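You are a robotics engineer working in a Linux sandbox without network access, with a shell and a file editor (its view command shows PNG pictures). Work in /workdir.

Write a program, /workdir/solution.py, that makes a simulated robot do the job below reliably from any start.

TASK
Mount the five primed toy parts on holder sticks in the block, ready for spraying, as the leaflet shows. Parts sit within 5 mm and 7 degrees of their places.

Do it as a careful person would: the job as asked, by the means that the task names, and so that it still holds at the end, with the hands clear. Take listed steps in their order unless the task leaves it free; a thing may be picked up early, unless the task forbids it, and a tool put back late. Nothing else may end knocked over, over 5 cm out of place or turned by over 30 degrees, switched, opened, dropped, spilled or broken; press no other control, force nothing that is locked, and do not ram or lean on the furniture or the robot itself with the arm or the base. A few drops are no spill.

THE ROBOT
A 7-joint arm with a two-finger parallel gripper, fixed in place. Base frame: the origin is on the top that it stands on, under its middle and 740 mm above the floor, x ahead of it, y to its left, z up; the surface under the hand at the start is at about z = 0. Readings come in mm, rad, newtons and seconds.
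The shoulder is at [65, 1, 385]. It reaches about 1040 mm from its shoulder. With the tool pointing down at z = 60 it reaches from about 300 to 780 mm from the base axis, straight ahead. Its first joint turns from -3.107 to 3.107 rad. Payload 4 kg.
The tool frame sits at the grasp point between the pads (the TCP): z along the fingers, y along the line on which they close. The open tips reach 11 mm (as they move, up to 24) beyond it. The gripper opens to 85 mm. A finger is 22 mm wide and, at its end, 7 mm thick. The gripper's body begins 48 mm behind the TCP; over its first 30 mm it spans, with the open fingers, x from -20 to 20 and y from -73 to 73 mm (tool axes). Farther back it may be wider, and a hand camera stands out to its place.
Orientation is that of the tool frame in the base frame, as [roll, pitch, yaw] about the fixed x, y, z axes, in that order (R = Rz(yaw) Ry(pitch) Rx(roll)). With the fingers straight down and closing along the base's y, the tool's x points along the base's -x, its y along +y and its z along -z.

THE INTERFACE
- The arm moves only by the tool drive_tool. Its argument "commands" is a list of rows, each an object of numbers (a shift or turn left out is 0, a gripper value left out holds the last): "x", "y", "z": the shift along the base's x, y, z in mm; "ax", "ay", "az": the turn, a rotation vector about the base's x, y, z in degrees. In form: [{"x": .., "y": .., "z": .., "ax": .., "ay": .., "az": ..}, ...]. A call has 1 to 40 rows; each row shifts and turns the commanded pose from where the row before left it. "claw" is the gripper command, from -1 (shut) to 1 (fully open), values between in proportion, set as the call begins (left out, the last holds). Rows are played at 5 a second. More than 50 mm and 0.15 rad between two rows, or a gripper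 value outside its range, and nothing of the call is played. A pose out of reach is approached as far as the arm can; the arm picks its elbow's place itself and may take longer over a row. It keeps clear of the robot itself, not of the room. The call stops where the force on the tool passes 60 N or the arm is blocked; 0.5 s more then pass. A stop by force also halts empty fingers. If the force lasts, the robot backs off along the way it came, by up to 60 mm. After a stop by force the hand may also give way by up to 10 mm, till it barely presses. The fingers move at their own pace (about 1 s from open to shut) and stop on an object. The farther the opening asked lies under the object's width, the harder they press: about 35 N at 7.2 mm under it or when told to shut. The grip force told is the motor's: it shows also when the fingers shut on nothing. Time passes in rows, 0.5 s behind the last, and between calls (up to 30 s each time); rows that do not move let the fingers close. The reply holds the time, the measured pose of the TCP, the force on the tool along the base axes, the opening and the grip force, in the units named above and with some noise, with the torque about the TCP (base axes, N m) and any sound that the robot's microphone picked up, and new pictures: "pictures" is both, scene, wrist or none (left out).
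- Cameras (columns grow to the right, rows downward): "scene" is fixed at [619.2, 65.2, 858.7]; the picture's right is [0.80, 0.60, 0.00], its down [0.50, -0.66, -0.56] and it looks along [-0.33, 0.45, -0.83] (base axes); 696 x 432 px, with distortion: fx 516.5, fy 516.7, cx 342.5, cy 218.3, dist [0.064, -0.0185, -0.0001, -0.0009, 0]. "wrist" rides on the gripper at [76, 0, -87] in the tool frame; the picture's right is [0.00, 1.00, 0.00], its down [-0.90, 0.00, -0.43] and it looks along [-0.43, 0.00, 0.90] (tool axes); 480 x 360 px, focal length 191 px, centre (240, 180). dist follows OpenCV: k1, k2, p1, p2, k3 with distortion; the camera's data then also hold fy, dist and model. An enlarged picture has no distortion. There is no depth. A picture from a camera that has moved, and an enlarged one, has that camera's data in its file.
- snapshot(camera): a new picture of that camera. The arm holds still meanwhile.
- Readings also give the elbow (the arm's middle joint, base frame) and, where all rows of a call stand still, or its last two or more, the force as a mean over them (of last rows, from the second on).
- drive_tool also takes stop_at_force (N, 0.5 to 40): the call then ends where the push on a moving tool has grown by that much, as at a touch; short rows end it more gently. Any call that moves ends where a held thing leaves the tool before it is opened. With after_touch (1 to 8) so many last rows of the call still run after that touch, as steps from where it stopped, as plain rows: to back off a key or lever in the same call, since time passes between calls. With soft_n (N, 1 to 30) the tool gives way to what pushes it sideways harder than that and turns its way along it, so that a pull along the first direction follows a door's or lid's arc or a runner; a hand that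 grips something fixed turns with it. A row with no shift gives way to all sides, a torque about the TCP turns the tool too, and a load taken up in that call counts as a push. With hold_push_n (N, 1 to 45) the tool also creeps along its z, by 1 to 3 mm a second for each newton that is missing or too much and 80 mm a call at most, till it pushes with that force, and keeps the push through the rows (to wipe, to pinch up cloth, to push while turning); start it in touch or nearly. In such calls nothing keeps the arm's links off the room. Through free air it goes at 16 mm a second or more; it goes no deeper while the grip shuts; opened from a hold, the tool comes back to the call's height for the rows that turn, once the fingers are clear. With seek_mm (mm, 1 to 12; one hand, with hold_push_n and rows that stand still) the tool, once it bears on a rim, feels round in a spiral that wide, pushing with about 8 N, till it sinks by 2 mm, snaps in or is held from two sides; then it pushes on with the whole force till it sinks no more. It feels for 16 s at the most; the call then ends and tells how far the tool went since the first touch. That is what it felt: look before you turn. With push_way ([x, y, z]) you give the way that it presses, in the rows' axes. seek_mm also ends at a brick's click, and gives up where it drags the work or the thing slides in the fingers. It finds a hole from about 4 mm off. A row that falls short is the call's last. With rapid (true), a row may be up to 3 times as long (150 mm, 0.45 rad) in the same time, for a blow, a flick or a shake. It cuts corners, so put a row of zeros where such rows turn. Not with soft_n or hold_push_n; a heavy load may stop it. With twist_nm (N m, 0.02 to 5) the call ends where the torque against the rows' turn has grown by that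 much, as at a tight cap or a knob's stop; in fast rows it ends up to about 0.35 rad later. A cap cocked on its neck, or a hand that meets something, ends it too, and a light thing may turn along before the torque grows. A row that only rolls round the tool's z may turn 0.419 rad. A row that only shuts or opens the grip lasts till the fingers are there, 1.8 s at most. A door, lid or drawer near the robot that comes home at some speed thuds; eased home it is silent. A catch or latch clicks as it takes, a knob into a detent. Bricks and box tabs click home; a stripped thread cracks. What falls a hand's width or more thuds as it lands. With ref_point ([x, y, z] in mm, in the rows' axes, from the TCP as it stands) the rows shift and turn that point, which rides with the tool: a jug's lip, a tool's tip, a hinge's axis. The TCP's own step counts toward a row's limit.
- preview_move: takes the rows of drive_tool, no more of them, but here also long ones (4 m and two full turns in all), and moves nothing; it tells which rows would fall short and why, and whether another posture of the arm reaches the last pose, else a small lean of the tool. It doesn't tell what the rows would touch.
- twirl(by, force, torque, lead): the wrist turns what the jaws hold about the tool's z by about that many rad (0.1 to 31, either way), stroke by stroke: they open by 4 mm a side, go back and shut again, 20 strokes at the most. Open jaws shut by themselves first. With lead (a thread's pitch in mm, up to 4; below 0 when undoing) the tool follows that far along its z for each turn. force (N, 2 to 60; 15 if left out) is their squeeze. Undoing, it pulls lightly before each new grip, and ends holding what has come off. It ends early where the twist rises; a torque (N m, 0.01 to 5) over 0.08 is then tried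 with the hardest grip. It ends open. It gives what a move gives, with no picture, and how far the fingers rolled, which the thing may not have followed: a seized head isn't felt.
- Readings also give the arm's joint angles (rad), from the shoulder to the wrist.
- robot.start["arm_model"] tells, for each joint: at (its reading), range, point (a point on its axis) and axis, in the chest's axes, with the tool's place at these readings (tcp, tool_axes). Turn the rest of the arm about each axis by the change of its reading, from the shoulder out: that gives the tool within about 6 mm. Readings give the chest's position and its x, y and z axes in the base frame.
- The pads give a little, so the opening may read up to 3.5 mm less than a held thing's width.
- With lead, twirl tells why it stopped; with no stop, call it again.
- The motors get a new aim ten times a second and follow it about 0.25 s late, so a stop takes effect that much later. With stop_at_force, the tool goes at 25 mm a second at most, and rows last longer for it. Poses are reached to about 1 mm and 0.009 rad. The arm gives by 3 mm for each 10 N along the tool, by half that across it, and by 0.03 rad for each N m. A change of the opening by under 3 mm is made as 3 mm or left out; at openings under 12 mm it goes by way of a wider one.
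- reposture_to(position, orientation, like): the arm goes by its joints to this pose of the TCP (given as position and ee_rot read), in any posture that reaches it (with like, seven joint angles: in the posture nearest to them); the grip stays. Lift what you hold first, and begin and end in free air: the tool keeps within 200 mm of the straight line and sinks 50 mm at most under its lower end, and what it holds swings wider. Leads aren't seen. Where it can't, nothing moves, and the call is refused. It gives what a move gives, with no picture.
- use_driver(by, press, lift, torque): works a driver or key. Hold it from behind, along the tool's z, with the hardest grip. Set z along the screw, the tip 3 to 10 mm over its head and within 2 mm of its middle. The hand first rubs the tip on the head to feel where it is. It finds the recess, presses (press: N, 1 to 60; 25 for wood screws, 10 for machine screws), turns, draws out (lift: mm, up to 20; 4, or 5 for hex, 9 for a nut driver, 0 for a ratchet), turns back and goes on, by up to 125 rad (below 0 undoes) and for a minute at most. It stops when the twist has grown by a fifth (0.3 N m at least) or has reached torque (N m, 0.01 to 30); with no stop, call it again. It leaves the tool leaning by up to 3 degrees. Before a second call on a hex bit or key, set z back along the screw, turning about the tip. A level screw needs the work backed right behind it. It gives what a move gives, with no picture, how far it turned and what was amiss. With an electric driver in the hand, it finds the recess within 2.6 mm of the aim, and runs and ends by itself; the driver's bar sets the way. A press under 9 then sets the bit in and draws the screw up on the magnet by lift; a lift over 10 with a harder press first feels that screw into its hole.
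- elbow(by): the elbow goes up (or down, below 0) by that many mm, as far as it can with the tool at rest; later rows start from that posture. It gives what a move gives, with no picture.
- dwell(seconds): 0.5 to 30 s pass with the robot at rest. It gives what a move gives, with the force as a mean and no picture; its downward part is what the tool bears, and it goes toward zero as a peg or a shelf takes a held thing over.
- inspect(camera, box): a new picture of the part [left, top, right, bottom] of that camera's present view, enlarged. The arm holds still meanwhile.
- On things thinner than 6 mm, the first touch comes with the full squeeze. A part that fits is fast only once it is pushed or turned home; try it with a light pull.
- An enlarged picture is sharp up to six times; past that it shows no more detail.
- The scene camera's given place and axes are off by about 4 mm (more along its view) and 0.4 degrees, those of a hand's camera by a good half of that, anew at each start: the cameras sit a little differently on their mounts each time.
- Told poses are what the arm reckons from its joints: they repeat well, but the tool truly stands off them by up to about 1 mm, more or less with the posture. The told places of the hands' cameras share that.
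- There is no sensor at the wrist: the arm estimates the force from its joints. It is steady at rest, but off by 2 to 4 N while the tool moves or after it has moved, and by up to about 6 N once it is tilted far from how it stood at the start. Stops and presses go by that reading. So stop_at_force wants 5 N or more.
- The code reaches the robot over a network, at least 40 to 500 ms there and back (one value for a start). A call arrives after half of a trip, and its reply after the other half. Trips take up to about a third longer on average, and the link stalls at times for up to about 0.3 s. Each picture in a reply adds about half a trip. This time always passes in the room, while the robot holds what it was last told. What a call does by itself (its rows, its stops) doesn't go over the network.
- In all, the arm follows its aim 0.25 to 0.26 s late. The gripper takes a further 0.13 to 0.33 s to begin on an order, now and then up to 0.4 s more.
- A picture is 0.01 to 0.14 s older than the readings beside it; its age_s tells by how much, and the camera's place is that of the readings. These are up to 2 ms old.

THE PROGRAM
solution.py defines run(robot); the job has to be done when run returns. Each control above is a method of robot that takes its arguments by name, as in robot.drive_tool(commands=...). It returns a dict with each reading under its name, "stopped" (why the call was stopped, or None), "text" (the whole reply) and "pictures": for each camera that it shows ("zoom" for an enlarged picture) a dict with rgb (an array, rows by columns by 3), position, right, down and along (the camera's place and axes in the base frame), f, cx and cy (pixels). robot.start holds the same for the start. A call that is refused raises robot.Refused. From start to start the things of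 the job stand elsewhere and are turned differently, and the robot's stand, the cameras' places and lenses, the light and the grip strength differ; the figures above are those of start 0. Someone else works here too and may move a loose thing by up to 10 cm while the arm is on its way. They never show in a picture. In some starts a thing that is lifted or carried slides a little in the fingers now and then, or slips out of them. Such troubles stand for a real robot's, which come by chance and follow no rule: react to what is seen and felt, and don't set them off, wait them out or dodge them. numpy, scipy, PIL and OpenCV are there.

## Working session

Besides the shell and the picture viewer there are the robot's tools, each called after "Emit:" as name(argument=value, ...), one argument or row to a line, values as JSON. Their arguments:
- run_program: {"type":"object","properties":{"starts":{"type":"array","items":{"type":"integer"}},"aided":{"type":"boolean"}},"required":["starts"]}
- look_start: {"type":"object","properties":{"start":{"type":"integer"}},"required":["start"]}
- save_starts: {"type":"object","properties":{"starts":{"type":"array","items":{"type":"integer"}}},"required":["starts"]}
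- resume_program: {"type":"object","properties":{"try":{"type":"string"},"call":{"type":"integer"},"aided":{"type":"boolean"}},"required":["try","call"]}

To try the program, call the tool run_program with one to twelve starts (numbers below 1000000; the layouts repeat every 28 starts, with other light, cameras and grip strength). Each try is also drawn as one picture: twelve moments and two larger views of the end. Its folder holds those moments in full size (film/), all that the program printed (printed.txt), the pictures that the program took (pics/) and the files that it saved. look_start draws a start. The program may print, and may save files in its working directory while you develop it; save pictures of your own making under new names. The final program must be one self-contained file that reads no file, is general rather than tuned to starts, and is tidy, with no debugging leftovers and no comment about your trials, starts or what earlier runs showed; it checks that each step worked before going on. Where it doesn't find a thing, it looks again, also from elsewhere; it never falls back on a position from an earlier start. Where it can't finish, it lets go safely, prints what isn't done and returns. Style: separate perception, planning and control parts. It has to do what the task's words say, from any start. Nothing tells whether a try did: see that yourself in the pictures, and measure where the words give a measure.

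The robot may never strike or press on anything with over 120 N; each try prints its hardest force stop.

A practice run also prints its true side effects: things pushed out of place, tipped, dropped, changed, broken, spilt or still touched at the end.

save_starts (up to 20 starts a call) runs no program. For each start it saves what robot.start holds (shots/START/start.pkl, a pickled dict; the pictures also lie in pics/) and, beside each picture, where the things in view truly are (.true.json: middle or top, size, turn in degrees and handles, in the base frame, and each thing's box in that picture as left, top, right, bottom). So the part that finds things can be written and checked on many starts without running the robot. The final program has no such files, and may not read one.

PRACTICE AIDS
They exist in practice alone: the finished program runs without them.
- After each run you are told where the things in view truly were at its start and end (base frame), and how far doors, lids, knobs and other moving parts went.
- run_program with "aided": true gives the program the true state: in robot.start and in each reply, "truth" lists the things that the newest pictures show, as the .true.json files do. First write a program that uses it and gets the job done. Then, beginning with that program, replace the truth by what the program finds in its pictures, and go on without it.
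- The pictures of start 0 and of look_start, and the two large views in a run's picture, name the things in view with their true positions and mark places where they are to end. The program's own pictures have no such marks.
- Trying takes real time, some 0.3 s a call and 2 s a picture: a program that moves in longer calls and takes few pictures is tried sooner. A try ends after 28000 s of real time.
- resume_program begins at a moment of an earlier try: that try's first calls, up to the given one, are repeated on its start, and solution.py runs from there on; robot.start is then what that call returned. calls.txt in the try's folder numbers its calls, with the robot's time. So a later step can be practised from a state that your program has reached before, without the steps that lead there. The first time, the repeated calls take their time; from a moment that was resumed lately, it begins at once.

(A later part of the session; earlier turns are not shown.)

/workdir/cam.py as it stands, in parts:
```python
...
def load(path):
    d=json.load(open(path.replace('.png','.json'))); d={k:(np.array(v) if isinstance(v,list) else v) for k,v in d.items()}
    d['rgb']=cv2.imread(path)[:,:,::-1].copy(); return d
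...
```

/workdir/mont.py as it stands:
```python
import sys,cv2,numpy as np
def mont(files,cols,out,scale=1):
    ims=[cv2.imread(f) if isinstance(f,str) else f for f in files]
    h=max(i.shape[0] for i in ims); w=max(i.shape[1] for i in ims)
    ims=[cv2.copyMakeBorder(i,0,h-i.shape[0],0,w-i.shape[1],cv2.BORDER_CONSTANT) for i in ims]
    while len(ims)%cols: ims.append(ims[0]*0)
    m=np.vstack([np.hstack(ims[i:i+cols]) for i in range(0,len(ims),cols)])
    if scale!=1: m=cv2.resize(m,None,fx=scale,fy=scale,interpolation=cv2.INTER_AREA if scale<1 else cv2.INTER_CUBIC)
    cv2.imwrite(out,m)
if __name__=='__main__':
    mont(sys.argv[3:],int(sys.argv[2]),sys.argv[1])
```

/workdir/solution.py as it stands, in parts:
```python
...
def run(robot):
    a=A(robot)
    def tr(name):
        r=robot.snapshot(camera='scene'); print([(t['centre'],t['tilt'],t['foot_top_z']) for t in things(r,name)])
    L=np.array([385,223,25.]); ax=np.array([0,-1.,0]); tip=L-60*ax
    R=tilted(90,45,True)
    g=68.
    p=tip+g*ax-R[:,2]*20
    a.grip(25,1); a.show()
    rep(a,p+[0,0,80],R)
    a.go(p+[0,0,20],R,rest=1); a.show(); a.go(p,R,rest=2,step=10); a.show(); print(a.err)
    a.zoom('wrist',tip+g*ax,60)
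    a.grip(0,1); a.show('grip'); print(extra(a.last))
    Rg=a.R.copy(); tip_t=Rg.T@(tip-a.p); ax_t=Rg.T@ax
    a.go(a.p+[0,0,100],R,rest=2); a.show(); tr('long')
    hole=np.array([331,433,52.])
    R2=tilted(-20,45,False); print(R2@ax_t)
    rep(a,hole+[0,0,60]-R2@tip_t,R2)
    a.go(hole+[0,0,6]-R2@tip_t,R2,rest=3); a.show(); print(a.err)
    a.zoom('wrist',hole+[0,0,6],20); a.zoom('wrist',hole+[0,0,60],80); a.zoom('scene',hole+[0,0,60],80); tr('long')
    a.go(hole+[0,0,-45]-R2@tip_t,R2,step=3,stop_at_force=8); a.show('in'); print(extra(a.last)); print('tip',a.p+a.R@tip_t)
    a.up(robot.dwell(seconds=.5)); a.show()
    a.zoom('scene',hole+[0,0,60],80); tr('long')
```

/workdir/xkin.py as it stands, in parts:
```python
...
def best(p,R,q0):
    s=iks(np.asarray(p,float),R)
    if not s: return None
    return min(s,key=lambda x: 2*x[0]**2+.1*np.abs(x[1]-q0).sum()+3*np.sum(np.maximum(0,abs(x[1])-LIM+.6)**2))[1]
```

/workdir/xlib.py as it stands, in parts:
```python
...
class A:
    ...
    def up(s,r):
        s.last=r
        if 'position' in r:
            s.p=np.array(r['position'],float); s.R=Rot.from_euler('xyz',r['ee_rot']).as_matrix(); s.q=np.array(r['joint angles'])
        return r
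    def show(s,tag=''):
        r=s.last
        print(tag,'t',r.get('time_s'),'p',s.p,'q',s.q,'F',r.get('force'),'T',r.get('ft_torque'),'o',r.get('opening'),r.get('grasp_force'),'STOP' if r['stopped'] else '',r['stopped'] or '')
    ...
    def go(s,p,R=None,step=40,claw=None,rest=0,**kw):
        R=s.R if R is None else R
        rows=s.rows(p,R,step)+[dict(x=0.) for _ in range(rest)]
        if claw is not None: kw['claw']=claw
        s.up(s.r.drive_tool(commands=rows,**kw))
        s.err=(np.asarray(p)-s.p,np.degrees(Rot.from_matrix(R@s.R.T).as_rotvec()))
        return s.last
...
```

Emit:
run_program(
  starts=[16],
  aided=true,
)

```text
start 16: the program crashed; ended at 18 s after 9 calls; force stops 0; side effects: batch stick1 is still touched; picture: runs/007_start16/film.png
truly, at the start (base frame, mm): stick block middle [353.0, 433.0, 32.0], turned 90.0 degrees; long holder stick middle [481.0, 222.0, 25.0], turned 180.0 degrees; long holder stick middle [385.0, 223.0, 25.0], turned 180.0 degrees; long holder stick middle [289.0, 224.0, 25.0], turned 180.0 degrees; short holder stick middle [433.0, 242.0, 25.0], turned 180.0 degrees; short holder stick middle [337.0, 242.0, 25.0], turned 180.0 degrees; primed toy head middle [480.0, 463.0, 34.0], turned -31.0 degrees; primed toy head middle [377.0, 608.0, 34.0], turned 58.0 degrees; primed toy head middle [272.0, 697.0, 34.0], turned 131.0 degrees; primed toy body middle [254.0, 424.0, 37.0], turned -38.0 degrees; primed toy body middle [357.0, 728.0, 37.0], turned 71.0 degrees; work board middle [383.0, 433.0, 12.0], turned 90.0 degrees; spraying stand leaflet middle [91.0, 479.0, 133.0], turned 95.0 degrees
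truly, at the end (base frame, mm): stick block middle [353.0, 433.0, 32.0], turned 90.0 degrees; long holder stick middle [481.0, 222.0, 25.0], turned 180.0 degrees; long holder stick middle [385.0, 223.0, 124.0], turned 180.0 degrees; long holder stick middle [289.0, 224.0, 25.0], turned 180.0 degrees; short holder stick middle [433.0, 242.0, 25.0], turned 180.0 degrees; short holder stick middle [337.0, 242.0, 25.0], turned 180.0 degrees; primed toy head middle [480.0, 463.0, 34.0], turned -31.0 degrees; primed toy head middle [377.0, 608.0, 34.0], turned 58.0 degrees; primed toy head middle [272.0, 697.0, 34.0], turned 131.0 degrees; primed toy body middle [254.0, 424.0, 37.0], turned -38.0 degrees; primed toy body middle [357.0, 728.0, 37.0], turned 71.0 degrees; work board middle [383.0, 433.0, 12.0], turned 90.0 degrees; spraying stand leaflet middle [91.0, 479.0, 133.0], turned 95.0 degrees
 t 1.5 p [417.5 263.4 294.4] q [ 0.46  0.45 -0.24  1.68  0.12  1.03  2.4 ] F [0.1, -0.2, 0.1] T [0.05, 0.0, 0.01] o 25.1 0.1  
like [-0.06  0.88  0.    2.26  1.63 -0.79 -0.  ]
rep t 9.6 p [385.1 200.8 119.2] q [-0.05  0.88  0.01  2.25  1.64 -0.79 -0.01] F [1.3, -1.7, 0.8] T [0.22, 0.23, 0.12] o 25.1 0.1  
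 t 11.0 p [385.2 200.9  58.7] q [-0.06  1.06  0.    2.21  1.49 -0.79  0.19] F [2.0, 0.1, 0.7] T [-0.02, 0.45, 0.17] o 25.1 0.0  
 t 12.7 p [384.4 201.3  39.5] q [-0.06  1.12  0.    2.19  1.47 -0.79  0.23] F [1.1, -0.7, 0.7] T [0.01, 0.07, 0.07] o 25.1 0.1  
(array([ 0.6 , -0.44, -0.36]), array([-0.03, -0.06, -0.25]))
grip t 14.6 p [384.4 201.3  39.6] q [-0.06  1.12  0.    2.19  1.47 -0.79  0.23] F [1.1, -0.7, 0.7] T [0.01, 0.07, 0.07] o 7.6 22.9  
['mean force: [1.07, -0.72, 0.72]']
 t 16.4 p [384.4 200.9 139.3] q [-0.05  0.82  0.01  2.27  1.68 -0.8  -0.08] F [2.0, 0.9, 0.1] T [-0.17, 0.31, 0.28] o 7.6 22.7  
[([481.0, 222.0, 25.0], 90, [14.0, 36.0]), ([385.0, 223.0, 124.0], 90, [113.0, 136.0]), ([289.0, 224.0, 25.0], 90, [14.0, 36.0])]
[-0. -0.  1.]
like [ 1.47  0.86 -0.    1.61  0.87  1.11  0.74]
Traceback (most recent call last):
  File "solution.py", line 20, in run
    rep(a,hole+[0,0,60]-R2@tip_t,R2)
    ~~~^^^^^^^^^^^^^^^^^^^^^^^^^^^^^
  File "/workdir/xlib.py", line 51, in rep
    a.up(a.r.reposture_to(position=[float(x) for x in p],orientation=[float(x) for x in Rot.from_matrix(R).as_euler('xyz')],like=[float(x) for x in q])); a.show(tag)
         ~~~~~~~~~~~~~~~~^^^^^^^^^^^^^^^^^^^^^^^^^^^^^^^^^^^^^^^^^^^^^^^^^^^^^^^^^^^^^^^^^^^^^^^^^^^^^^^^^^^^^^^^^^^^^^^^^^^^^^^^^^^^^^^^^^^^^^^^^^^^^^
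Refused: it found no way there; nothing moved
```

```bash
cd /workdir; python3 mont.py my/a.png 3 $(ls -d runs/* | tail -1)/pics/0*_zoom.png
```

```text
(no output)
```

View /workdir/my/a.png

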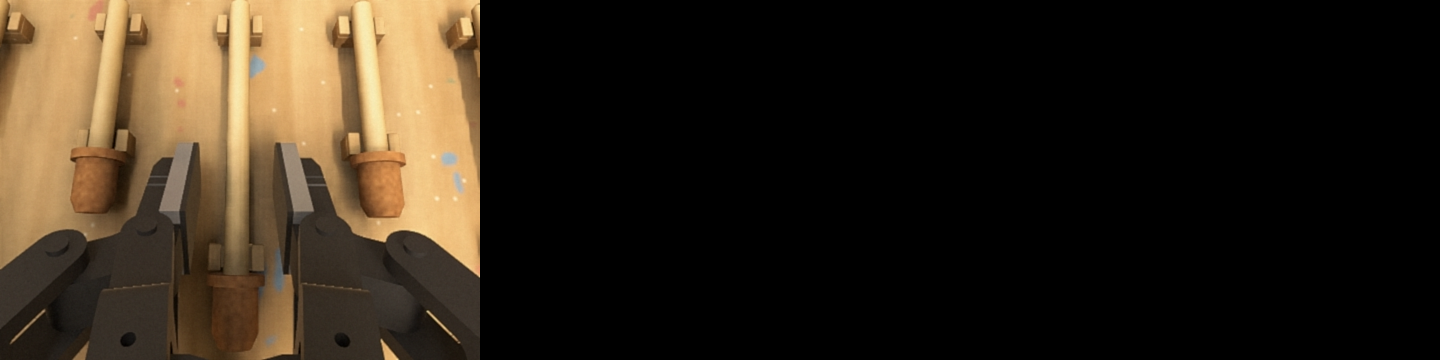

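```bash
cd /workdir; sed -i 's|    rep(a,hole+\[0,0,60\]-R2@tip_t,R2)|    a.go(hole+[0,0,60]-R2@tip_t,R2); a.show(); print(a.err)|' solution.py
```

```text
(no output)
```

Emit:
run_program(
  starts=[16],
  aided=true,
)

```text
start 16: the program ran to its end; ended at 38 s after 18 calls; force stops 0; side effects: batch stick1 is still touched; picture: runs/008_start16/film.png
truly, at the start (base frame, mm): stick block middle [353.0, 433.0, 32.0], turned 90.0 degrees; long holder stick middle [481.0, 222.0, 25.0], turned 180.0 degrees; long holder stick middle [385.0, 223.0, 25.0], turned 180.0 degrees; long holder stick middle [289.0, 224.0, 25.0], turned 180.0 degrees; short holder stick middle [433.0, 242.0, 25.0], turned 180.0 degrees; short holder stick middle [337.0, 242.0, 25.0], turned 180.0 degrees; primed toy head middle [480.0, 463.0, 34.0], turned -31.0 degrees; primed toy head middle [377.0, 608.0, 34.0], turned 58.0 degrees; primed toy head middle [272.0, 697.0, 34.0], turned 131.0 degrees; primed toy body middle [254.0, 424.0, 37.0], turned -38.0 degrees; primed toy body middle [357.0, 728.0, 37.0], turned 71.0 degrees; work board middle [383.0, 433.0, 12.0], turned 90.0 degrees; spraying stand leaflet middle [91.0, 479.0, 133.0], turned 95.0 degrees
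truly, at the end (base frame, mm): stick block middle [353.0, 433.0, 32.0], turned 90.0 degrees; long holder stick middle [481.0, 222.0, 25.0], turned 180.0 degrees; long holder stick middle [335.0, 412.0, 135.0], turned 171.0 degrees; long holder stick middle [289.0, 224.0, 25.0], turned 180.0 degrees; short holder stick middle [433.0, 242.0, 25.0], turned 180.0 degrees; short holder stick middle [337.0, 242.0, 25.0], turned 180.0 degrees; primed toy head middle [480.0, 463.0, 34.0], turned -31.0 degrees; primed toy head middle [377.0, 608.0, 34.0], turned 58.0 degrees; primed toy head middle [272.0, 697.0, 34.0], turned 131.0 degrees; primed toy body middle [254.0, 424.0, 37.0], turned -38.0 degrees; primed toy body middle [357.0, 728.0, 37.0], turned 71.0 degrees; work board middle [383.0, 433.0, 12.0], turned 90.0 degrees; spraying stand leaflet middle [91.0, 479.0, 133.0], turned 95.0 degrees
 t 1.5 p [417.5 263.4 294.4] q [ 0.46  0.45 -0.24  1.68  0.12  1.03  2.4 ] F [0.1, -0.2, 0.2] T [0.05, 0.01, 0.0] o 25.1 0.1  
like [-0.06  0.88  0.    2.26  1.63 -0.79 -0.  ]
rep t 9.6 p [385.2 200.8 119.4] q [-0.06  0.88 -0.    2.26  1.63 -0.79  0.  ] F [1.3, -1.5, 1.0] T [0.18, 0.22, 0.08] o 25.1 0.1  
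 t 11.0 p [384.9 200.7  59. ] q [-0.06  1.06  0.    2.21  1.51 -0.79  0.17] F [2.2, 0.4, 0.5] T [-0.02, 0.34, 0.1] o 25.1 0.0  
 t 12.6 p [384.3 200.9  38.9] q [-0.06  1.12 -0.    2.19  1.45 -0.79  0.25] F [0.5, -1.0, 0.4] T [0.26, 0.24, -0.04] o 25.1 0.1  
(array([ 0.7 , -0.04,  0.24]), array([ 0.08,  0.27, -0.15]))
grip t 14.8 p [384.4 200.9  38.9] q [-0.06  1.12 -0.    2.19  1.45 -0.79  0.25] F [0.5, -1.0, 0.4] T [0.25, 0.24, -0.05] o 7.6 22.9  
['mean force: [0.49, -1.02, 0.45]']
 t 16.6 p [385.2 200.9 139.3] q [-0.05  0.82  0.01  2.26  1.69 -0.8  -0.09] F [2.4, 1.7, 0.7] T [-0.19, 0.16, 0.25] o 7.6 22.7  
[([481.0, 222.0, 25.0], 90, [14.0, 36.0]), ([385.0, 223.0, 125.0], 90, [114.0, 136.0]), ([289.0, 224.0, 25.0], 90, [14.0, 36.0])]
[ 0. -0.  1.]
 t 24.5 p [326.  406.4 187.1] q [ 1.92  0.93  0.92  1.78  3.02 -0.68 -1.67] F [0.8, -0.3, 0.5] T [0.16, 0.03, -0.02] o 7.6 23.0  
(array([-8.21, 30.62,  7.02]), array([-10.12,  -7.  ,   6.85]))
 t 25.6 p [326.1 407.4 185.1] q [ 1.92  0.94  0.92  1.77  3.02 -0.69 -1.68] F [1.0, 0.7, 1.4] T [0.15, 0.08, -0.28] o 7.6 22.9  
(array([ -8.31,  29.62, -44.98]), array([-9.66, -6.73,  6.93]))
[([481.0, 222.0, 25.0], 90, [14.0, 36.0]), ([336.0, 405.0, 161.0], 12, [100.0, 222.0]), ([289.0, 224.0, 25.0], 90, [14.0, 36.0])]
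in t 35.3 p [324.  415.5 159.2] q [ 1.92  1.02  0.89  1.74  3.04 -0.68 -1.71] F [3.6, 2.1, 1.1] T [0.06, 0.35, -0.3] o 7.6 22.5  
[]
tip [330.01 420.89  76.32]
 t 36.6 p [324.  415.5 159.2] q [ 1.92  1.02  0.89  1.74  3.04 -0.68 -1.71] F [3.6, 2.1, 1.1] T [0.06, 0.34, -0.29] o 7.6 22.7  
[([481.0, 222.0, 25.0], 90, [14.0, 36.0]), ([335.0, 412.0, 135.0], 9, [74.0, 197.0]), ([289.0, 224.0, 25.0], 90, [14.0, 36.0])]
```

```bash
cd /workdir; python3 mont.py my/a.png 2 $(ls -d runs/* | tail -1)/pics/0*_zoom.png
```

```text
(no output)
```

View /workdir/my/a.png

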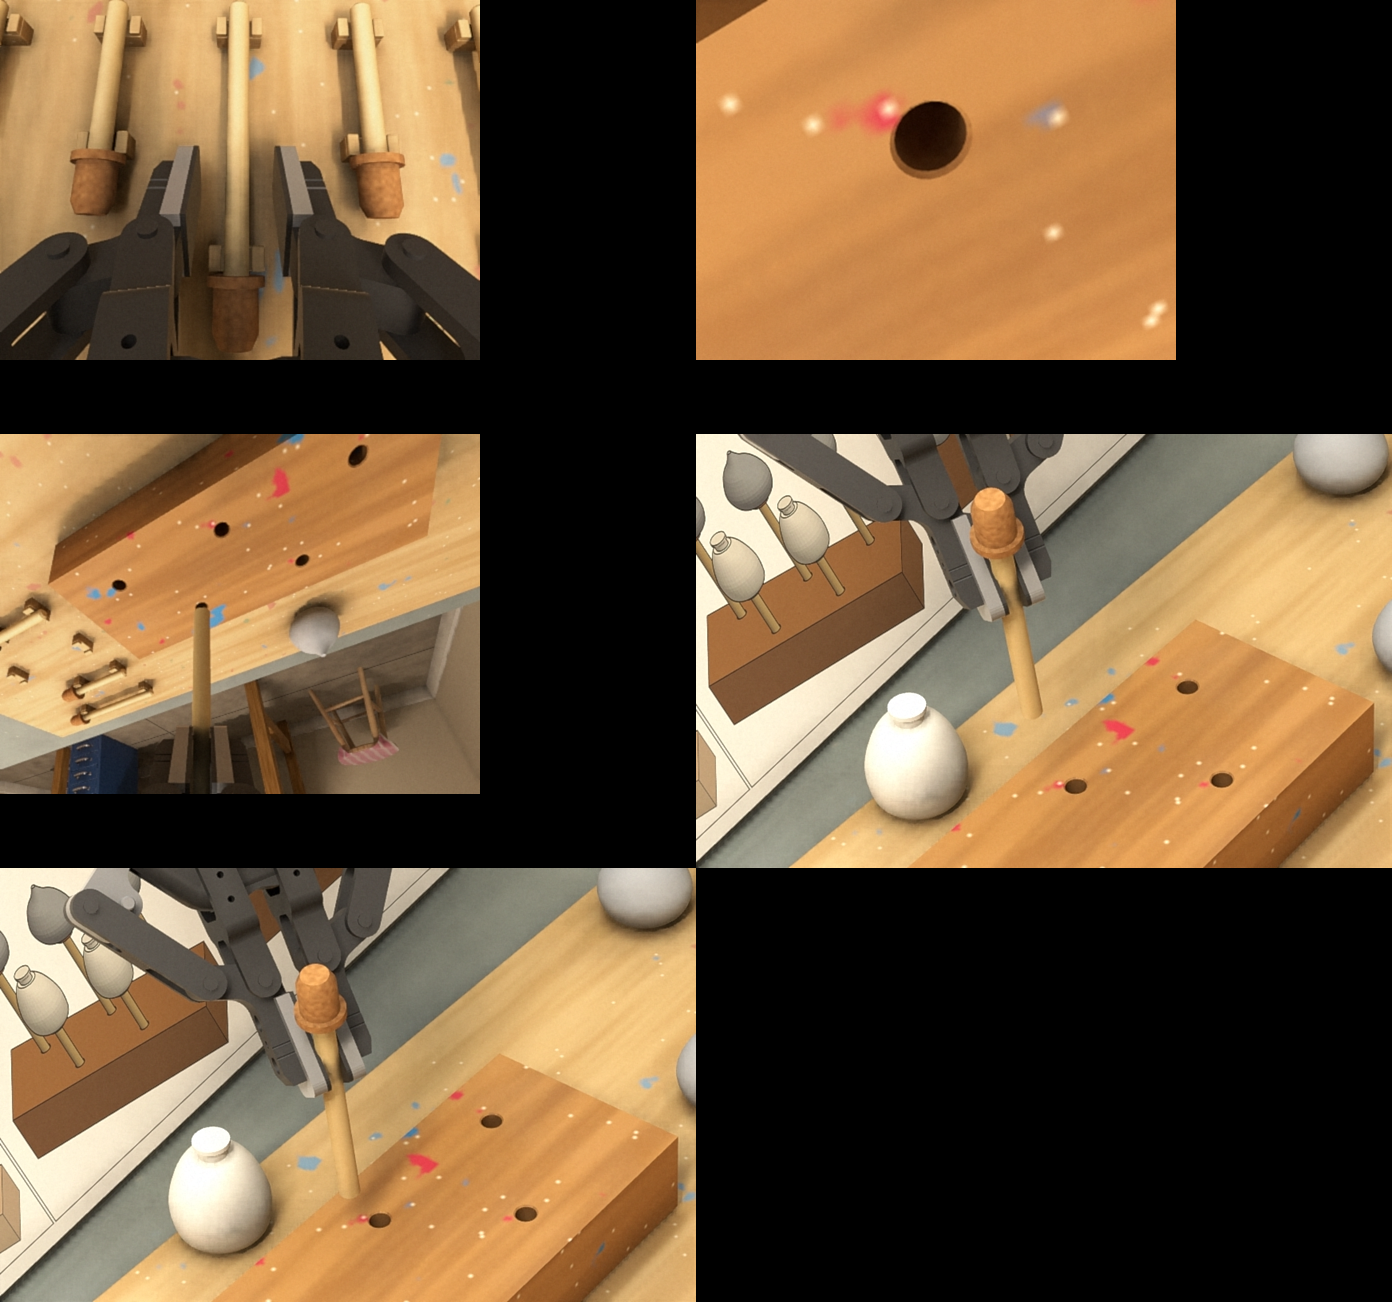

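```bash
cd /workdir; cat >> xkin.py <<'E'
class Model:
    def __init__(s,start):
        m=start['arm_model']; c=np.array(start['chest position'])
        s.at=np.array(m['at']); s.pt=np.array(m['point'])+c; s.ax=np.array(m['axis']); s.tcp=np.array(m['tcp'])+c; s.R0=np.array(m['tool_axes']).T
    def fk(s,q):
        R=np.eye(3); t=np.zeros(3); pts=[];axs=[]
        for i in range(7):
            pts.append(R@s.pt[i]+t); axs.append(R@s.ax[i])
            r=Rot.from_rotvec(s.ax[i]*(q[i]-s.at[i])).as_matrix()
            t=t+R@(s.pt[i]-r@s.pt[i]); R=R@r
        return R@s.tcp+t,R@s.R0,np.array(pts),np.array(axs)
    def refine(s,q,p,R):
        q=q.copy()
        for _ in range(10):
            p1,R1,pts,axs=s.fk(q); e=np.r_[(p-p1)/300,Rot.from_matrix(R@R1.T).as_rotvec()]
            J=np.vstack([np.cross(axs,p1-pts).T/300,axs.T]); q+=J.T@np.linalg.solve(J@J.T+1e-4*np.eye(6),e)
        return q
E
cat >> xlib.py <<'E'
from xkin import Model
def hop(a,p,R,n=3,lift=0):
    m=a.m; q1=m.refine(best(p,R,a.q),np.asarray(p,float),R); q0=a.q.copy(); p0=a.p.copy()
    print('fk err',m.fk(a.q)[0]-a.p,'to',q1)
    for k in range(1,n+1):
        q=q0+(q1-q0)*k/n; pp,RR=m.fk(q)[:2]
        if k<n:
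            pp=p0+(p-p0)*k/n+[0,0,lift]; q=m.refine(q,pp,RR)
        else: pp,RR=p,R
        a.up(a.r.reposture_to(position=[float(x) for x in pp],orientation=[float(x) for x in Rot.from_matrix(RR).as_euler('xyz')],like=[float(x) for x in q])); a.show('hop'); print('    dq',a.q-q,'dp',a.p-pp)
E
python3 - <<'E'
s=open('/workdir/solution.py').read()
s=s.replace("a.go(hole+[0,0,60]-R2@tip_t,R2); a.show(); print(a.err)","hop(a,hole+[0,0,60]-R2@tip_t,R2)").replace("a=A(robot)","a=A(robot); a.m=Model(robot.start)")
open('/workdir/solution.py','w').write(s)
E
```

```text
(no output)
```

Emit:
run_program(
  starts=[16],
  aided=true,
)

```text
start 16: the program crashed; ended at 18 s after 9 calls; force stops 0; side effects: batch stick1 is still touched; picture: runs/009_start16/film.png
truly, at the start (base frame, mm): stick block middle [353.0, 433.0, 32.0], turned 90.0 degrees; long holder stick middle [481.0, 222.0, 25.0], turned 180.0 degrees; long holder stick middle [385.0, 223.0, 25.0], turned 180.0 degrees; long holder stick middle [289.0, 224.0, 25.0], turned 180.0 degrees; short holder stick middle [433.0, 242.0, 25.0], turned 180.0 degrees; short holder stick middle [337.0, 242.0, 25.0], turned 180.0 degrees; primed toy head middle [480.0, 463.0, 34.0], turned -31.0 degrees; primed toy head middle [377.0, 608.0, 34.0], turned 58.0 degrees; primed toy head middle [272.0, 697.0, 34.0], turned 131.0 degrees; primed toy body middle [254.0, 424.0, 37.0], turned -38.0 degrees; primed toy body middle [357.0, 728.0, 37.0], turned 71.0 degrees; work board middle [383.0, 433.0, 12.0], turned 90.0 degrees; spraying stand leaflet middle [91.0, 479.0, 133.0], turned 95.0 degrees
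truly, at the end (base frame, mm): stick block middle [353.0, 433.0, 32.0], turned 90.0 degrees; long holder stick middle [481.0, 222.0, 25.0], turned 180.0 degrees; long holder stick middle [385.0, 223.0, 125.0], turned -180.0 degrees; long holder stick middle [289.0, 224.0, 25.0], turned 180.0 degrees; short holder stick middle [433.0, 242.0, 25.0], turned 180.0 degrees; short holder stick middle [337.0, 242.0, 25.0], turned 180.0 degrees; primed toy head middle [480.0, 463.0, 34.0], turned -31.0 degrees; primed toy head middle [377.0, 608.0, 34.0], turned 58.0 degrees; primed toy head middle [272.0, 697.0, 34.0], turned 131.0 degrees; primed toy body middle [254.0, 424.0, 37.0], turned -38.0 degrees; primed toy body middle [357.0, 728.0, 37.0], turned 71.0 degrees; work board middle [383.0, 433.0, 12.0], turned 90.0 degrees; spraying stand leaflet middle [91.0, 479.0, 133.0], turned 95.0 degrees
 t 1.5 p [417.5 263.4 294.4] q [ 0.46  0.45 -0.24  1.68  0.12  1.03  2.4 ] F [0.1, -0.2, 0.2] T [0.05, 0.01, 0.0] o 25.1 0.1  
like [-0.06  0.88  0.    2.26  1.63 -0.79 -0.  ]
rep t 9.6 p [385.2 200.8 119.4] q [-0.06  0.88 -0.    2.26  1.63 -0.79  0.  ] F [1.3, -1.5, 1.0] T [0.18, 0.22, 0.08] o 25.1 0.1  
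 t 11.0 p [384.9 200.7  59. ] q [-0.06  1.06  0.    2.21  1.51 -0.79  0.17] F [2.2, 0.4, 0.5] T [-0.02, 0.34, 0.1] o 25.1 0.0  
 t 12.6 p [384.3 200.9  38.9] q [-0.06  1.12 -0.    2.19  1.45 -0.79  0.25] F [0.5, -1.0, 0.4] T [0.26, 0.24, -0.04] o 25.1 0.1  
(array([ 0.7 , -0.04,  0.24]), array([ 0.08,  0.27, -0.15]))
grip t 14.6 p [384.4 200.9  39. ] q [-0.06  1.12 -0.    2.19  1.45 -0.79  0.25] F [0.5, -1.0, 0.5] T [0.25, 0.24, -0.05] o 7.6 22.9  
['mean force: [0.49, -1.01, 0.46]']
 t 16.4 p [384.8 200.8 139. ] q [-0.06  0.82  0.    2.26  1.69 -0.79 -0.09] F [2.0, 1.0, 0.0] T [-0.18, 0.32, 0.29] o 7.6 22.7  
[([481.0, 222.0, 25.0], 90, [14.0, 36.0]), ([385.0, 223.0, 125.0], 90, [114.0, 136.0]), ([289.0, 224.0, 25.0], 90, [14.0, 36.0])]
[ 0. -0.  1.]
fk err [0.31 0.4  0.7 ] to [1.47 0.86 0.   1.61 0.87 1.11 0.74]
Traceback (most recent call last):
  File "solution.py", line 20, in run
    hop(a,hole+[0,0,60]-R2@tip_t,R2)
    ~~~^^^^^^^^^^^^^^^^^^^^^^^^^^^^^
  File "/workdir/xlib.py", line 64, in hop
    a.up(a.r.reposture_to(position=[float(x) for x in pp],orientation=[float(x) for x in Rot.from_matrix(RR).as_euler('xyz')],like=[float(x) for x in q])); a.show('hop'); print('    dq',a.q-q,'dp',a.p-pp)
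         ~~~~~~~~~~~~~~~~^^^^^^^^^^^^^^^^^^^^^^^^^^^^^^^^^^^^^^^^^^^^^^^^^^^^^^^^^^^^^^^^^^^^^^^^^^^^^^^^^^^^^^^^^^^^^^^^^^^^^^^^^^^^^^^^^^^^^^^^^^^^^^^^
Refused: it found no way there; nothing moved
```

```bash
cd /workdir; python3 mont.py my/a.png 2 $(ls -d runs/* | tail -1 | xargs -I{} sh -c 'ls {}/pics/0*_zoom.png | tail -4')
```

```text
(no output)
```

View /workdir/my/a.png

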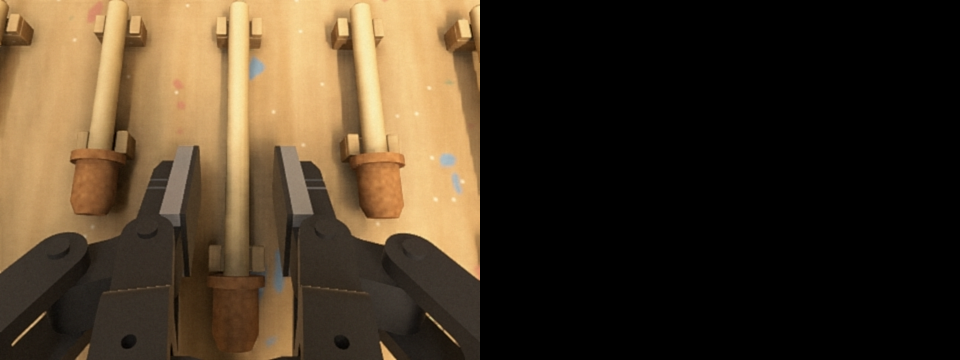

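```bash
cd /workdir; cat runs/009_start16/calls.txt | cut -c1-200; cp solution.py exp1.py; cat > solution.py <<'E'
import sys; sys.path.insert(0,'/workdir')
from xlib import *
def run(robot):
    a=A(robot); a.m=Model(pickle.load(open('/workdir/shots/16/start.pkl','rb')))
    a.up(robot.dwell(seconds=.5))
    def t(tag,q,like=True):
        pp,RR=a.m.fk(q)[:2]
        kw=dict(position=[float(x) for x in pp],orientation=[float(x) for x in Rot.from_matrix(RR).as_euler('xyz')])
        if like: kw['like']=[float(x) for x in q]
        try: a.up(robot.reposture_to(**kw)); a.show(tag); print('   dq',a.q-q)
        except robot.Refused as e: print(tag,'refused',e,pp)
    q0=a.q.copy()
    t('q1+.1',q0+[.1,0,0,0,0,0,0])
    t('q7+.5',q0+[.1,0,0,0,0,0,.5])
    t('back',q0)
    q1=np.array([1.47,0.86,0.,1.61,0.87,1.11,0.74])
    for f in (.1,.2,.33,.5,.66,1):
        t(str(f),q0+(q1-q0)*f)
E
```

```text
1 1.5 s drive_tool
2 9.6 s reposture_to
3 11.0 s drive_tool
4 12.6 s drive_tool
5 13.0 s inspect
6 14.6 s drive_tool
7 16.4 s drive_tool
8 16.8 s snapshot
```

Emit:
resume_program(
  try="runs/009_start16",
  call=8,
)

```text
start 16: the program ran to its end; ended at 37 s after 10 calls; force stops 0; side effects: batch stick1 is still touched; picture: runs/010_start16/film.png
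truly, at the start (base frame, mm): stick block middle [353.0, 433.0, 32.0], turned 90.0 degrees; long holder stick middle [481.0, 222.0, 25.0], turned 180.0 degrees; long holder stick middle [385.0, 223.0, 25.0], turned 180.0 degrees; long holder stick middle [289.0, 224.0, 25.0], turned 180.0 degrees; short holder stick middle [433.0, 242.0, 25.0], turned 180.0 degrees; short holder stick middle [337.0, 242.0, 25.0], turned 180.0 degrees; primed toy head middle [480.0, 463.0, 34.0], turned -31.0 degrees; primed toy head middle [377.0, 608.0, 34.0], turned 58.0 degrees; primed toy head middle [272.0, 697.0, 34.0], turned 131.0 degrees; primed toy body middle [254.0, 424.0, 37.0], turned -38.0 degrees; primed toy body middle [357.0, 728.0, 37.0], turned 71.0 degrees; work board middle [383.0, 433.0, 12.0], turned 90.0 degrees; spraying stand leaflet middle [91.0, 479.0, 133.0], turned 95.0 degrees
truly, at the end (base frame, mm): stick block middle [353.0, 433.0, 32.0], turned 90.0 degrees; long holder stick middle [481.0, 222.0, 25.0], turned 180.0 degrees; long holder stick middle [328.0, 432.0, 173.0], turned 174.0 degrees; long holder stick middle [289.0, 224.0, 25.0], turned 180.0 degrees; short holder stick middle [433.0, 242.0, 25.0], turned 180.0 degrees; short holder stick middle [337.0, 242.0, 25.0], turned 180.0 degrees; primed toy head middle [480.0, 463.0, 34.0], turned -31.0 degrees; primed toy head middle [377.0, 608.0, 34.0], turned 58.0 degrees; primed toy head middle [272.0, 697.0, 34.0], turned 131.0 degrees; primed toy body middle [254.0, 424.0, 37.0], turned -38.0 degrees; primed toy body middle [357.0, 728.0, 37.0], turned 71.0 degrees; work board middle [383.0, 433.0, 12.0], turned 90.0 degrees; spraying stand leaflet middle [91.0, 479.0, 133.0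], turned 95.0 degrees
q1+.1 t 19.6 p [362.3 233.  138.8] q [ 0.03  0.82 -0.02  2.27  1.68 -0.78 -0.08] F [2.2, 1.1, -0.9] T [0.22, 0.3, 0.17] o 7.6 22.8  
   dq [-0.01  0.   -0.02  0.   -0.    0.02  0.01]
q7+.5 t 22.0 p [362.6 232.6 139. ] q [ 0.02  0.82 -0.03  2.26  1.7  -0.77  0.4 ] F [3.0, -0.4, -0.3] T [0.09, 0.37, 0.16] o 7.6 22.4  
   dq [-0.03  0.   -0.04 -0.    0.01  0.02 -0.01]
back t 24.5 p [384.6 201.1 138.8] q [-0.04  0.82  0.02  2.27  1.68 -0.8  -0.08] F [1.5, -0.8, -1.0] T [0.09, 0.29, 0.15] o 7.6 23.1  
   dq [ 0.01 -0.    0.02  0.   -0.   -0.01  0.01]
0.1 t 26.1 p [411.7 210.1 104.1] q [ 0.08  0.83 -0.01  2.2   1.61 -0.59 -0.01] F [1.5, -1.3, 0.4] T [0.12, 0.25, 0.16] o 7.6 22.8  
   dq [-0.01  0.   -0.02  0.    0.    0.01 -0.  ]
0.2 t 27.8 p [439.  224.8  81.7] q [ 0.24  0.83 -0.01  2.13  1.52 -0.41  0.09] F [1.1, 2.0, -0.5] T [-0.19, 0.18, 0.18] o 7.6 23.0  
   dq [-0.01  0.   -0.01 -0.    0.    0.01  0.01]
0.33 t 29.5 p [469.8 252.9  70.7] q [ 0.43  0.83 -0.03  2.05  1.38 -0.14  0.23] F [3.0, 1.1, -1.2] T [-0.03, 0.42, 0.15] o 7.6 22.9  
   dq [-0.02 -0.   -0.03 -0.   -0.03  0.02  0.04]
0.5 t 31.4 p [486.1 303.3  80.6] q [ 0.69  0.84 -0.02  1.93  1.28  0.17  0.34] F [2.9, 0.9, -1.2] T [0.01, 0.3, 0.02] o 7.6 23.0  
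   dq [-0.01  0.   -0.02 -0.   -0.    0.01  0.01]
0.66 t 33.5 p [468.6 356.6 108.9] q [ 0.94  0.85 -0.02  1.83  1.15  0.47  0.46] F [2.3, 0.9, -1.0] T [0.02, 0.09, -0.23] o 7.6 22.4  
   dq [-0.01  0.   -0.02 -0.    0.    0.01 -0.  ]
1 t 36.5 p [316.1 436.5 194.8] q [ 1.46  0.86 -0.02  1.61  0.88  1.12  0.73] F [4.2, 0.9, -0.2] T [0.21, 0.35, -0.31] o 7.6 22.6  
   dq [-0.01  0.   -0.02 -0.    0.01  0.01 -0.01]
```

```bash
cd /workdir; cat >> xkin.py <<'E'
    def refine_p(s,q,p):
        q=q.copy()
        for _ in range(10):
            p1,R1,pts,axs=s.fk(q); J=np.cross(axs,p1-pts).T[:,[0,1,3]]/300
            q[[0,1,3]]+=J.T@np.linalg.solve(J@J.T+1e-2*np.eye(3),(p-p1)/300)
        return q
E
sed -i 's|pp=p0+(p-p0)\*k/n+\[0,0,lift\]; q=m.refine(q,pp,RR)|q=m.refine_p(q,p0+(p-p0)*k/n+[0,0,lift]); pp,RR=m.fk(q)[:2]|' xlib.py; cp exp1.py solution.py
```

```text
(no output)
```

Emit:
run_program(
  starts=[16],
  aided=true,
)

```text
start 16: the program ran to its end; ended at 37 s after 20 calls; force stops 0; side effects: batch stick1 is still touched; picture: runs/011_start16/film.png
truly, at the start (base frame, mm): stick block middle [353.0, 433.0, 32.0], turned 90.0 degrees; long holder stick middle [481.0, 222.0, 25.0], turned 180.0 degrees; long holder stick middle [385.0, 223.0, 25.0], turned 180.0 degrees; long holder stick middle [289.0, 224.0, 25.0], turned 180.0 degrees; short holder stick middle [433.0, 242.0, 25.0], turned 180.0 degrees; short holder stick middle [337.0, 242.0, 25.0], turned 180.0 degrees; primed toy head middle [480.0, 463.0, 34.0], turned -31.0 degrees; primed toy head middle [377.0, 608.0, 34.0], turned 58.0 degrees; primed toy head middle [272.0, 697.0, 34.0], turned 131.0 degrees; primed toy body middle [254.0, 424.0, 37.0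], turned -38.0 degrees; primed toy body middle [357.0, 728.0, 37.0], turned 71.0 degrees; work board middle [383.0, 433.0, 12.0], turned 90.0 degrees; spraying stand leaflet middle [91.0, 479.0, 133.0], turned 95.0 degrees
truly, at the end (base frame, mm): stick block middle [353.0, 433.0, 32.0], turned 90.0 degrees; long holder stick middle [481.0, 222.0, 25.0], turned 180.0 degrees; long holder stick middle [333.0, 431.0, 127.0], turned 175.0 degrees; long holder stick middle [289.0, 224.0, 25.0], turned 180.0 degrees; short holder stick middle [433.0, 242.0, 25.0], turned 180.0 degrees; short holder stick middle [337.0, 242.0, 25.0], turned 180.0 degrees; primed toy head middle [480.0, 463.0, 34.0], turned -31.0 degrees; primed toy head middle [377.0, 608.0, 34.0], turned 58.0 degrees; primed toy head middle [272.0, 697.0, 34.0], turned 131.0 degrees; primed toy body middle [254.0, 424.0, 37.0], turned -38.0 degrees; primed toy body middle [357.0, 728.0, 37.0], turned 71.0 degrees; work board middle [383.0, 433.0, 12.0], turned 90.0 degrees; spraying stand leaflet middle [91.0, 479.0, 133.0], turned 95.0 degrees
 t 1.5 p [417.5 263.4 294.4] q [ 0.46  0.45 -0.24  1.68  0.12  1.03  2.4 ] F [0.1, -0.2, 0.1] T [0.05, 0.0, 0.01] o 25.1 0.1  
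like [-0.06  0.88  0.    2.26  1.63 -0.79 -0.  ]
rep t 9.6 p [385.1 200.8 119.2] q [-0.05  0.88  0.01  2.25  1.64 -0.79 -0.01] F [1.3, -1.7, 0.8] T [0.22, 0.23, 0.12] o 25.1 0.1  
 t 11.0 p [385.2 200.9  58.7] q [-0.06  1.06  0.    2.21  1.49 -0.79  0.19] F [2.0, 0.1, 0.7] T [-0.02, 0.45, 0.17] o 25.1 0.0  
 t 12.7 p [384.4 201.3  39.5] q [-0.06  1.12  0.    2.19  1.47 -0.79  0.23] F [1.1, -0.7, 0.7] T [0.01, 0.07, 0.07] o 25.1 0.1  
(array([ 0.6 , -0.44, -0.36]), array([-0.03, -0.06, -0.25]))
grip t 14.8 p [384.4 201.3  39.6] q [-0.06  1.12  0.    2.19  1.47 -0.79  0.23] F [1.1, -0.7, 0.7] T [0.01, 0.06, 0.06] o 7.6 22.9  
['mean force: [1.07, -0.73, 0.72]']
 t 16.6 p [384.8 200.3 139.4] q [-0.05  0.82  0.01  2.27  1.68 -0.8  -0.07] F [2.5, 1.7, 0.9] T [-0.23, 0.18, 0.23] o 7.6 22.7  
[([481.0, 222.0, 25.0], 90, [14.0, 36.0]), ([385.0, 161.0, 123.0], 94, [108.0, 138.0]), ([289.0, 224.0, 25.0], 90, [14.0, 36.0])]
[-0. -0.  1.]
fk err [0.11 0.4  0.35] to [1.47 0.86 0.   1.61 0.87 1.11 0.74]
hop t 20.1 p [362.2 279.6 157.6] q [ 0.6   0.54 -0.04  2.3   1.39 -0.14  0.21] F [1.1, 1.7, -0.4] T [-0.19, 0.05, -0.03] o 7.6 23.0  
    dq [-0.03 -0.   -0.04 -0.   -0.02  0.02  0.02] dp [0.03 0.37 0.1 ]
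hop t 22.9 p [339.4 358.3 175.5] q [ 1.18  0.6  -0.02  2.1   1.16  0.49  0.46] F [1.9, 0.8, 1.4] T [-0.01, 0.35, -0.05] o 7.6 22.9  
    dq [-0.02  0.   -0.03 -0.    0.01  0.02 -0.01] dp [-0.14  0.13 -0.09]
hop t 25.8 p [316.6 437.5 193.1] q [ 1.46  0.87 -0.02  1.6   0.88  1.12  0.73] F [1.7, 2.3, 1.0] T [-0.02, 0.11, -0.34] o 7.6 22.7  
    dq [-0.01  0.   -0.02 -0.01  0.01  0.01 -0.01] dp [-0.3   0.4  -0.59]
 t 27.7 p [317.5 436.8 140.4] q [ 1.47  0.96 -0.    1.61  0.92  1.05  0.65] F [2.4, 0.6, 2.7] T [0.27, 0.34, 0.0] o 7.6 22.7  
(array([-0.6 ,  0.3 , -0.71]), array([0.07, 0.01, 0.09]))
[([481.0, 222.0, 25.0], 90, [14.0, 36.0]), ([333.0, 431.0, 180.0], 4, [119.0, 240.0]), ([289.0, 224.0, 25.0], 90, [14.0, 36.0])]
in t 34.2 p [317.3 436.6  88.1] q [1.48 1.07 0.01 1.59 0.95 0.99 0.57] F [3.3, 0.6, 0.3] T [0.03, 0.23, 0.07] o 7.6 22.7  
[]
tip [331.49 432.36   6.43]
 t 35.6 p [317.2 436.6  88.2] q [1.48 1.07 0.01 1.59 0.95 0.99 0.57] F [3.2, 0.6, 0.3] T [0.04, 0.23, 0.07] o 7.6 22.7  
[([481.0, 222.0, 25.0], 90, [14.0, 36.0]), ([333.0, 431.0, 127.0], 4, [67.0, 188.0]), ([289.0, 224.0, 25.0], 90, [14.0, 36.0])]
```

```bash
cd /workdir; python3 mont.py my/a.png 2 $(ls -d runs/* | tail -1 | xargs -I{} sh -c 'ls {}/pics/0*_zoom.png | tail -4')
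```

```text
(no output)
```

View /workdir/my/a.png

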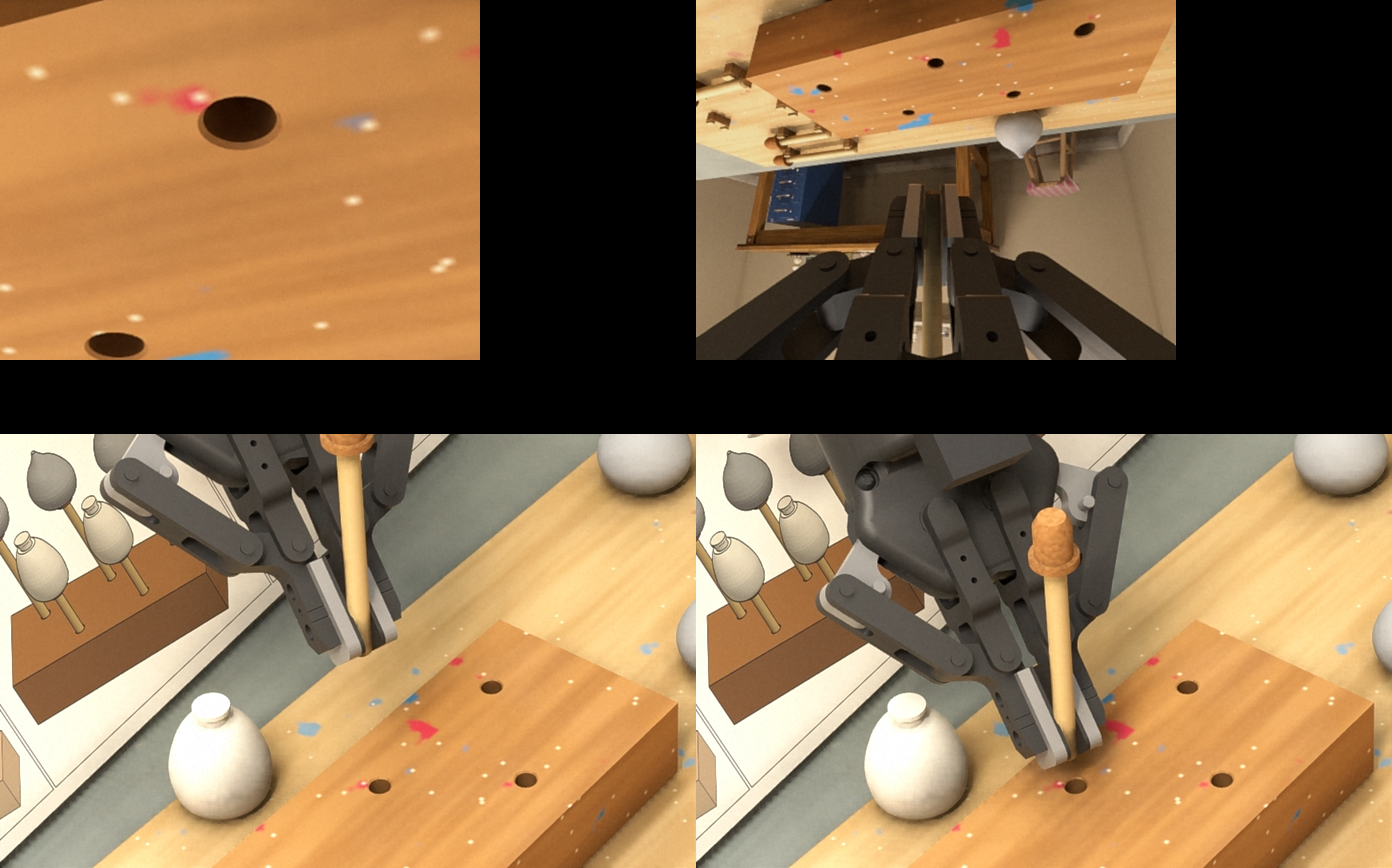

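Emit:
run_program(
  starts=[16],
  aided=true,
)

```text
start 16: the program ran to its end; ended at 36 s after 20 calls; force stops 0; side effects: batch stick1 is still touched; picture: runs/012_start16/film.png
truly, at the start (base frame, mm): stick block middle [353.0, 433.0, 32.0], turned 90.0 degrees; long holder stick middle [481.0, 222.0, 25.0], turned 180.0 degrees; long holder stick middle [385.0, 223.0, 25.0], turned 180.0 degrees; long holder stick middle [289.0, 224.0, 25.0], turned 180.0 degrees; short holder stick middle [433.0, 242.0, 25.0], turned 180.0 degrees; short holder stick middle [337.0, 242.0, 25.0], turned 180.0 degrees; primed toy head middle [480.0, 463.0, 34.0], turned -31.0 degrees; primed toy head middle [377.0, 608.0, 34.0], turned 58.0 degrees; primed toy head middle [272.0, 697.0, 34.0], turned 131.0 degrees; primed toy body middle [254.0, 424.0, 37.0], turned -38.0 degrees; primed toy body middle [357.0, 728.0, 37.0], turned 71.0 degrees; work board middle [383.0, 433.0, 12.0], turned 90.0 degrees; spraying stand leaflet middle [91.0, 479.0, 133.0], turned 95.0 degrees
truly, at the end (base frame, mm): stick block middle [353.0, 433.0, 32.0], turned 90.0 degrees; long holder stick middle [481.0, 222.0, 25.0], turned 180.0 degrees; long holder stick middle [332.0, 432.0, 87.0], turned 175.0 degrees; long holder stick middle [289.0, 224.0, 25.0], turned 180.0 degrees; short holder stick middle [433.0, 242.0, 25.0], turned 180.0 degrees; short holder stick middle [337.0, 242.0, 25.0], turned 180.0 degrees; primed toy head middle [480.0, 463.0, 34.0], turned -31.0 degrees; primed toy head middle [377.0, 608.0, 34.0], turned 58.0 degrees; primed toy head middle [272.0, 697.0, 34.0], turned 131.0 degrees; primed toy body middle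 [254.0, 424.0, 37.0], turned -38.0 degrees; primed toy body middle [357.0, 728.0, 37.0], turned 71.0 degrees; work board middle [383.0, 433.0, 12.0], turned 90.0 degrees; spraying stand leaflet middle [91.0, 479.0, 133.0], turned 95.0 degrees
 T [0.18, 0.22, 0.08] o 25.1 0.1  
 t 11.0 p [384.9 200.7  59. ] q [-0.06  1.06  0.    2.21  1.51 -0.79  0.17] F [2.2, 0.4, 0.5] T [-0.02, 0.34, 0.1] o 25.1 0.0  
 t 12.6 p [384.3 200.9  38.9] q [-0.06  1.12 -0.    2.19  1.45 -0.79  0.25] F [0.5, -1.0, 0.4] T [0.26, 0.24, -0.04] o 25.1 0.1  
(array([ 0.7 , -0.04,  0.24]), array([ 0.08,  0.27, -0.15]))
grip t 14.8 p [384.4 200.9  38.9] q [-0.06  1.12 -0.    2.19  1.45 -0.79  0.25] F [0.5, -1.0, 0.4] T [0.25, 0.24, -0.05] o 7.6 22.9  
['mean force: [0.49, -1.02, 0.45]']
 t 16.6 p [385.2 200.9 139.3] q [-0.05  0.82  0.01  2.26  1.69 -0.8  -0.09] F [2.4, 1.7, 0.7] T [-0.19, 0.16, 0.25] o 7.6 22.7  
[([481.0, 222.0, 25.0], 90, [14.0, 36.0]), ([385.0, 223.0, 125.0], 90, [114.0, 136.0]), ([289.0, 224.0, 25.0], 90, [14.0, 36.0])]
[ 0. -0.  1.]
fk err [0.56 0.67 0.55] to [1.47 0.86 0.   1.61 0.87 1.11 0.74]
hop t 20.1 p [362.6 279.7 157.1] q [ 0.61  0.54 -0.02  2.3   1.36 -0.15  0.24] F [1.3, 1.3, 0.2] T [-0.17, 0.21, -0.02] o 7.6 23.0  
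    dq [-0.02  0.   -0.02  0.   -0.05  0.01  0.05] dp [-0.13  0.09 -0.47]
hop t 22.9 p [339.9 358.5 175.4] q [ 1.18  0.6  -0.02  2.1   1.15  0.48  0.46] F [2.1, 0.9, 1.3] T [-0.01, 0.35, -0.1] o 7.6 22.9  
    dq [-0.01  0.   -0.02 -0.    0.    0.01 -0.  ] dp [-0.36  0.19 -0.44]
hop t 25.8 p [317.1 437.4 194.2] q [ 1.45  0.86 -0.03  1.61  0.89  1.12  0.73] F [2.0, 2.6, 1.3] T [0.05, 0.13, -0.38] o 7.6 22.7  
    dq [-0.02 -0.   -0.03 -0.    0.02  0.01 -0.01] dp [-0.69  0.38  0.08]
 t 27.7 p [317.8 436.8 140.1] q [ 1.46  0.97 -0.01  1.61  0.93  1.05  0.64] F [2.5, 0.5, 2.8] T [0.26, 0.4, -0.02] o 7.6 22.7  
(array([-0.01,  0.22,  0.02]), array([0.01, 0.22, 0.02]))
[([481.0, 222.0, 25.0], 90, [14.0, 36.0]), ([331.0, 432.0, 118.0], 0, [58.0, 178.0]), ([289.0, 224.0, 25.0], 90, [14.0, 36.0])]
in t 33.3 p [318.6 437.6 109.3] q [1.48 1.03 0.01 1.6  0.94 1.01 0.6 ] F [2.8, 2.1, 1.9] T [0.02, 0.21, -0.32] o 7.6 23.0 STOP stopped in row 14: the force on the tool changed by as much as was asked; the commanded pose now lies on the row's line, as far along as the tool got
["stopped in row 14: the force on the tool changed by as much as was asked; the commanded pose now lies on the row's line, as far along as the tool got"]
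tip [332.27 433.48  27.26]
 t 34.7 p [318.4 437.2 109.4] q [1.48 1.03 0.02 1.6  0.94 1.   0.59] F [3.9, 4.4, 0.8] T [0.12, 0.2, -0.29] o 7.6 23.3  
[([481.0, 222.0, 25.0], 90, [14.0, 36.0]), ([332.0, 432.0, 87.0], 2, [27.0, 147.0]), ([289.0, 224.0, 25.0], 90, [14.0, 36.0])]
```

```bash
cd /workdir; python3 mont.py my/a.png 2 $(ls -d runs/* | tail -1 | xargs -I{} sh -c 'ls {}/pics/0*_zoom.png | tail -4')
```

```text
(no output)
```

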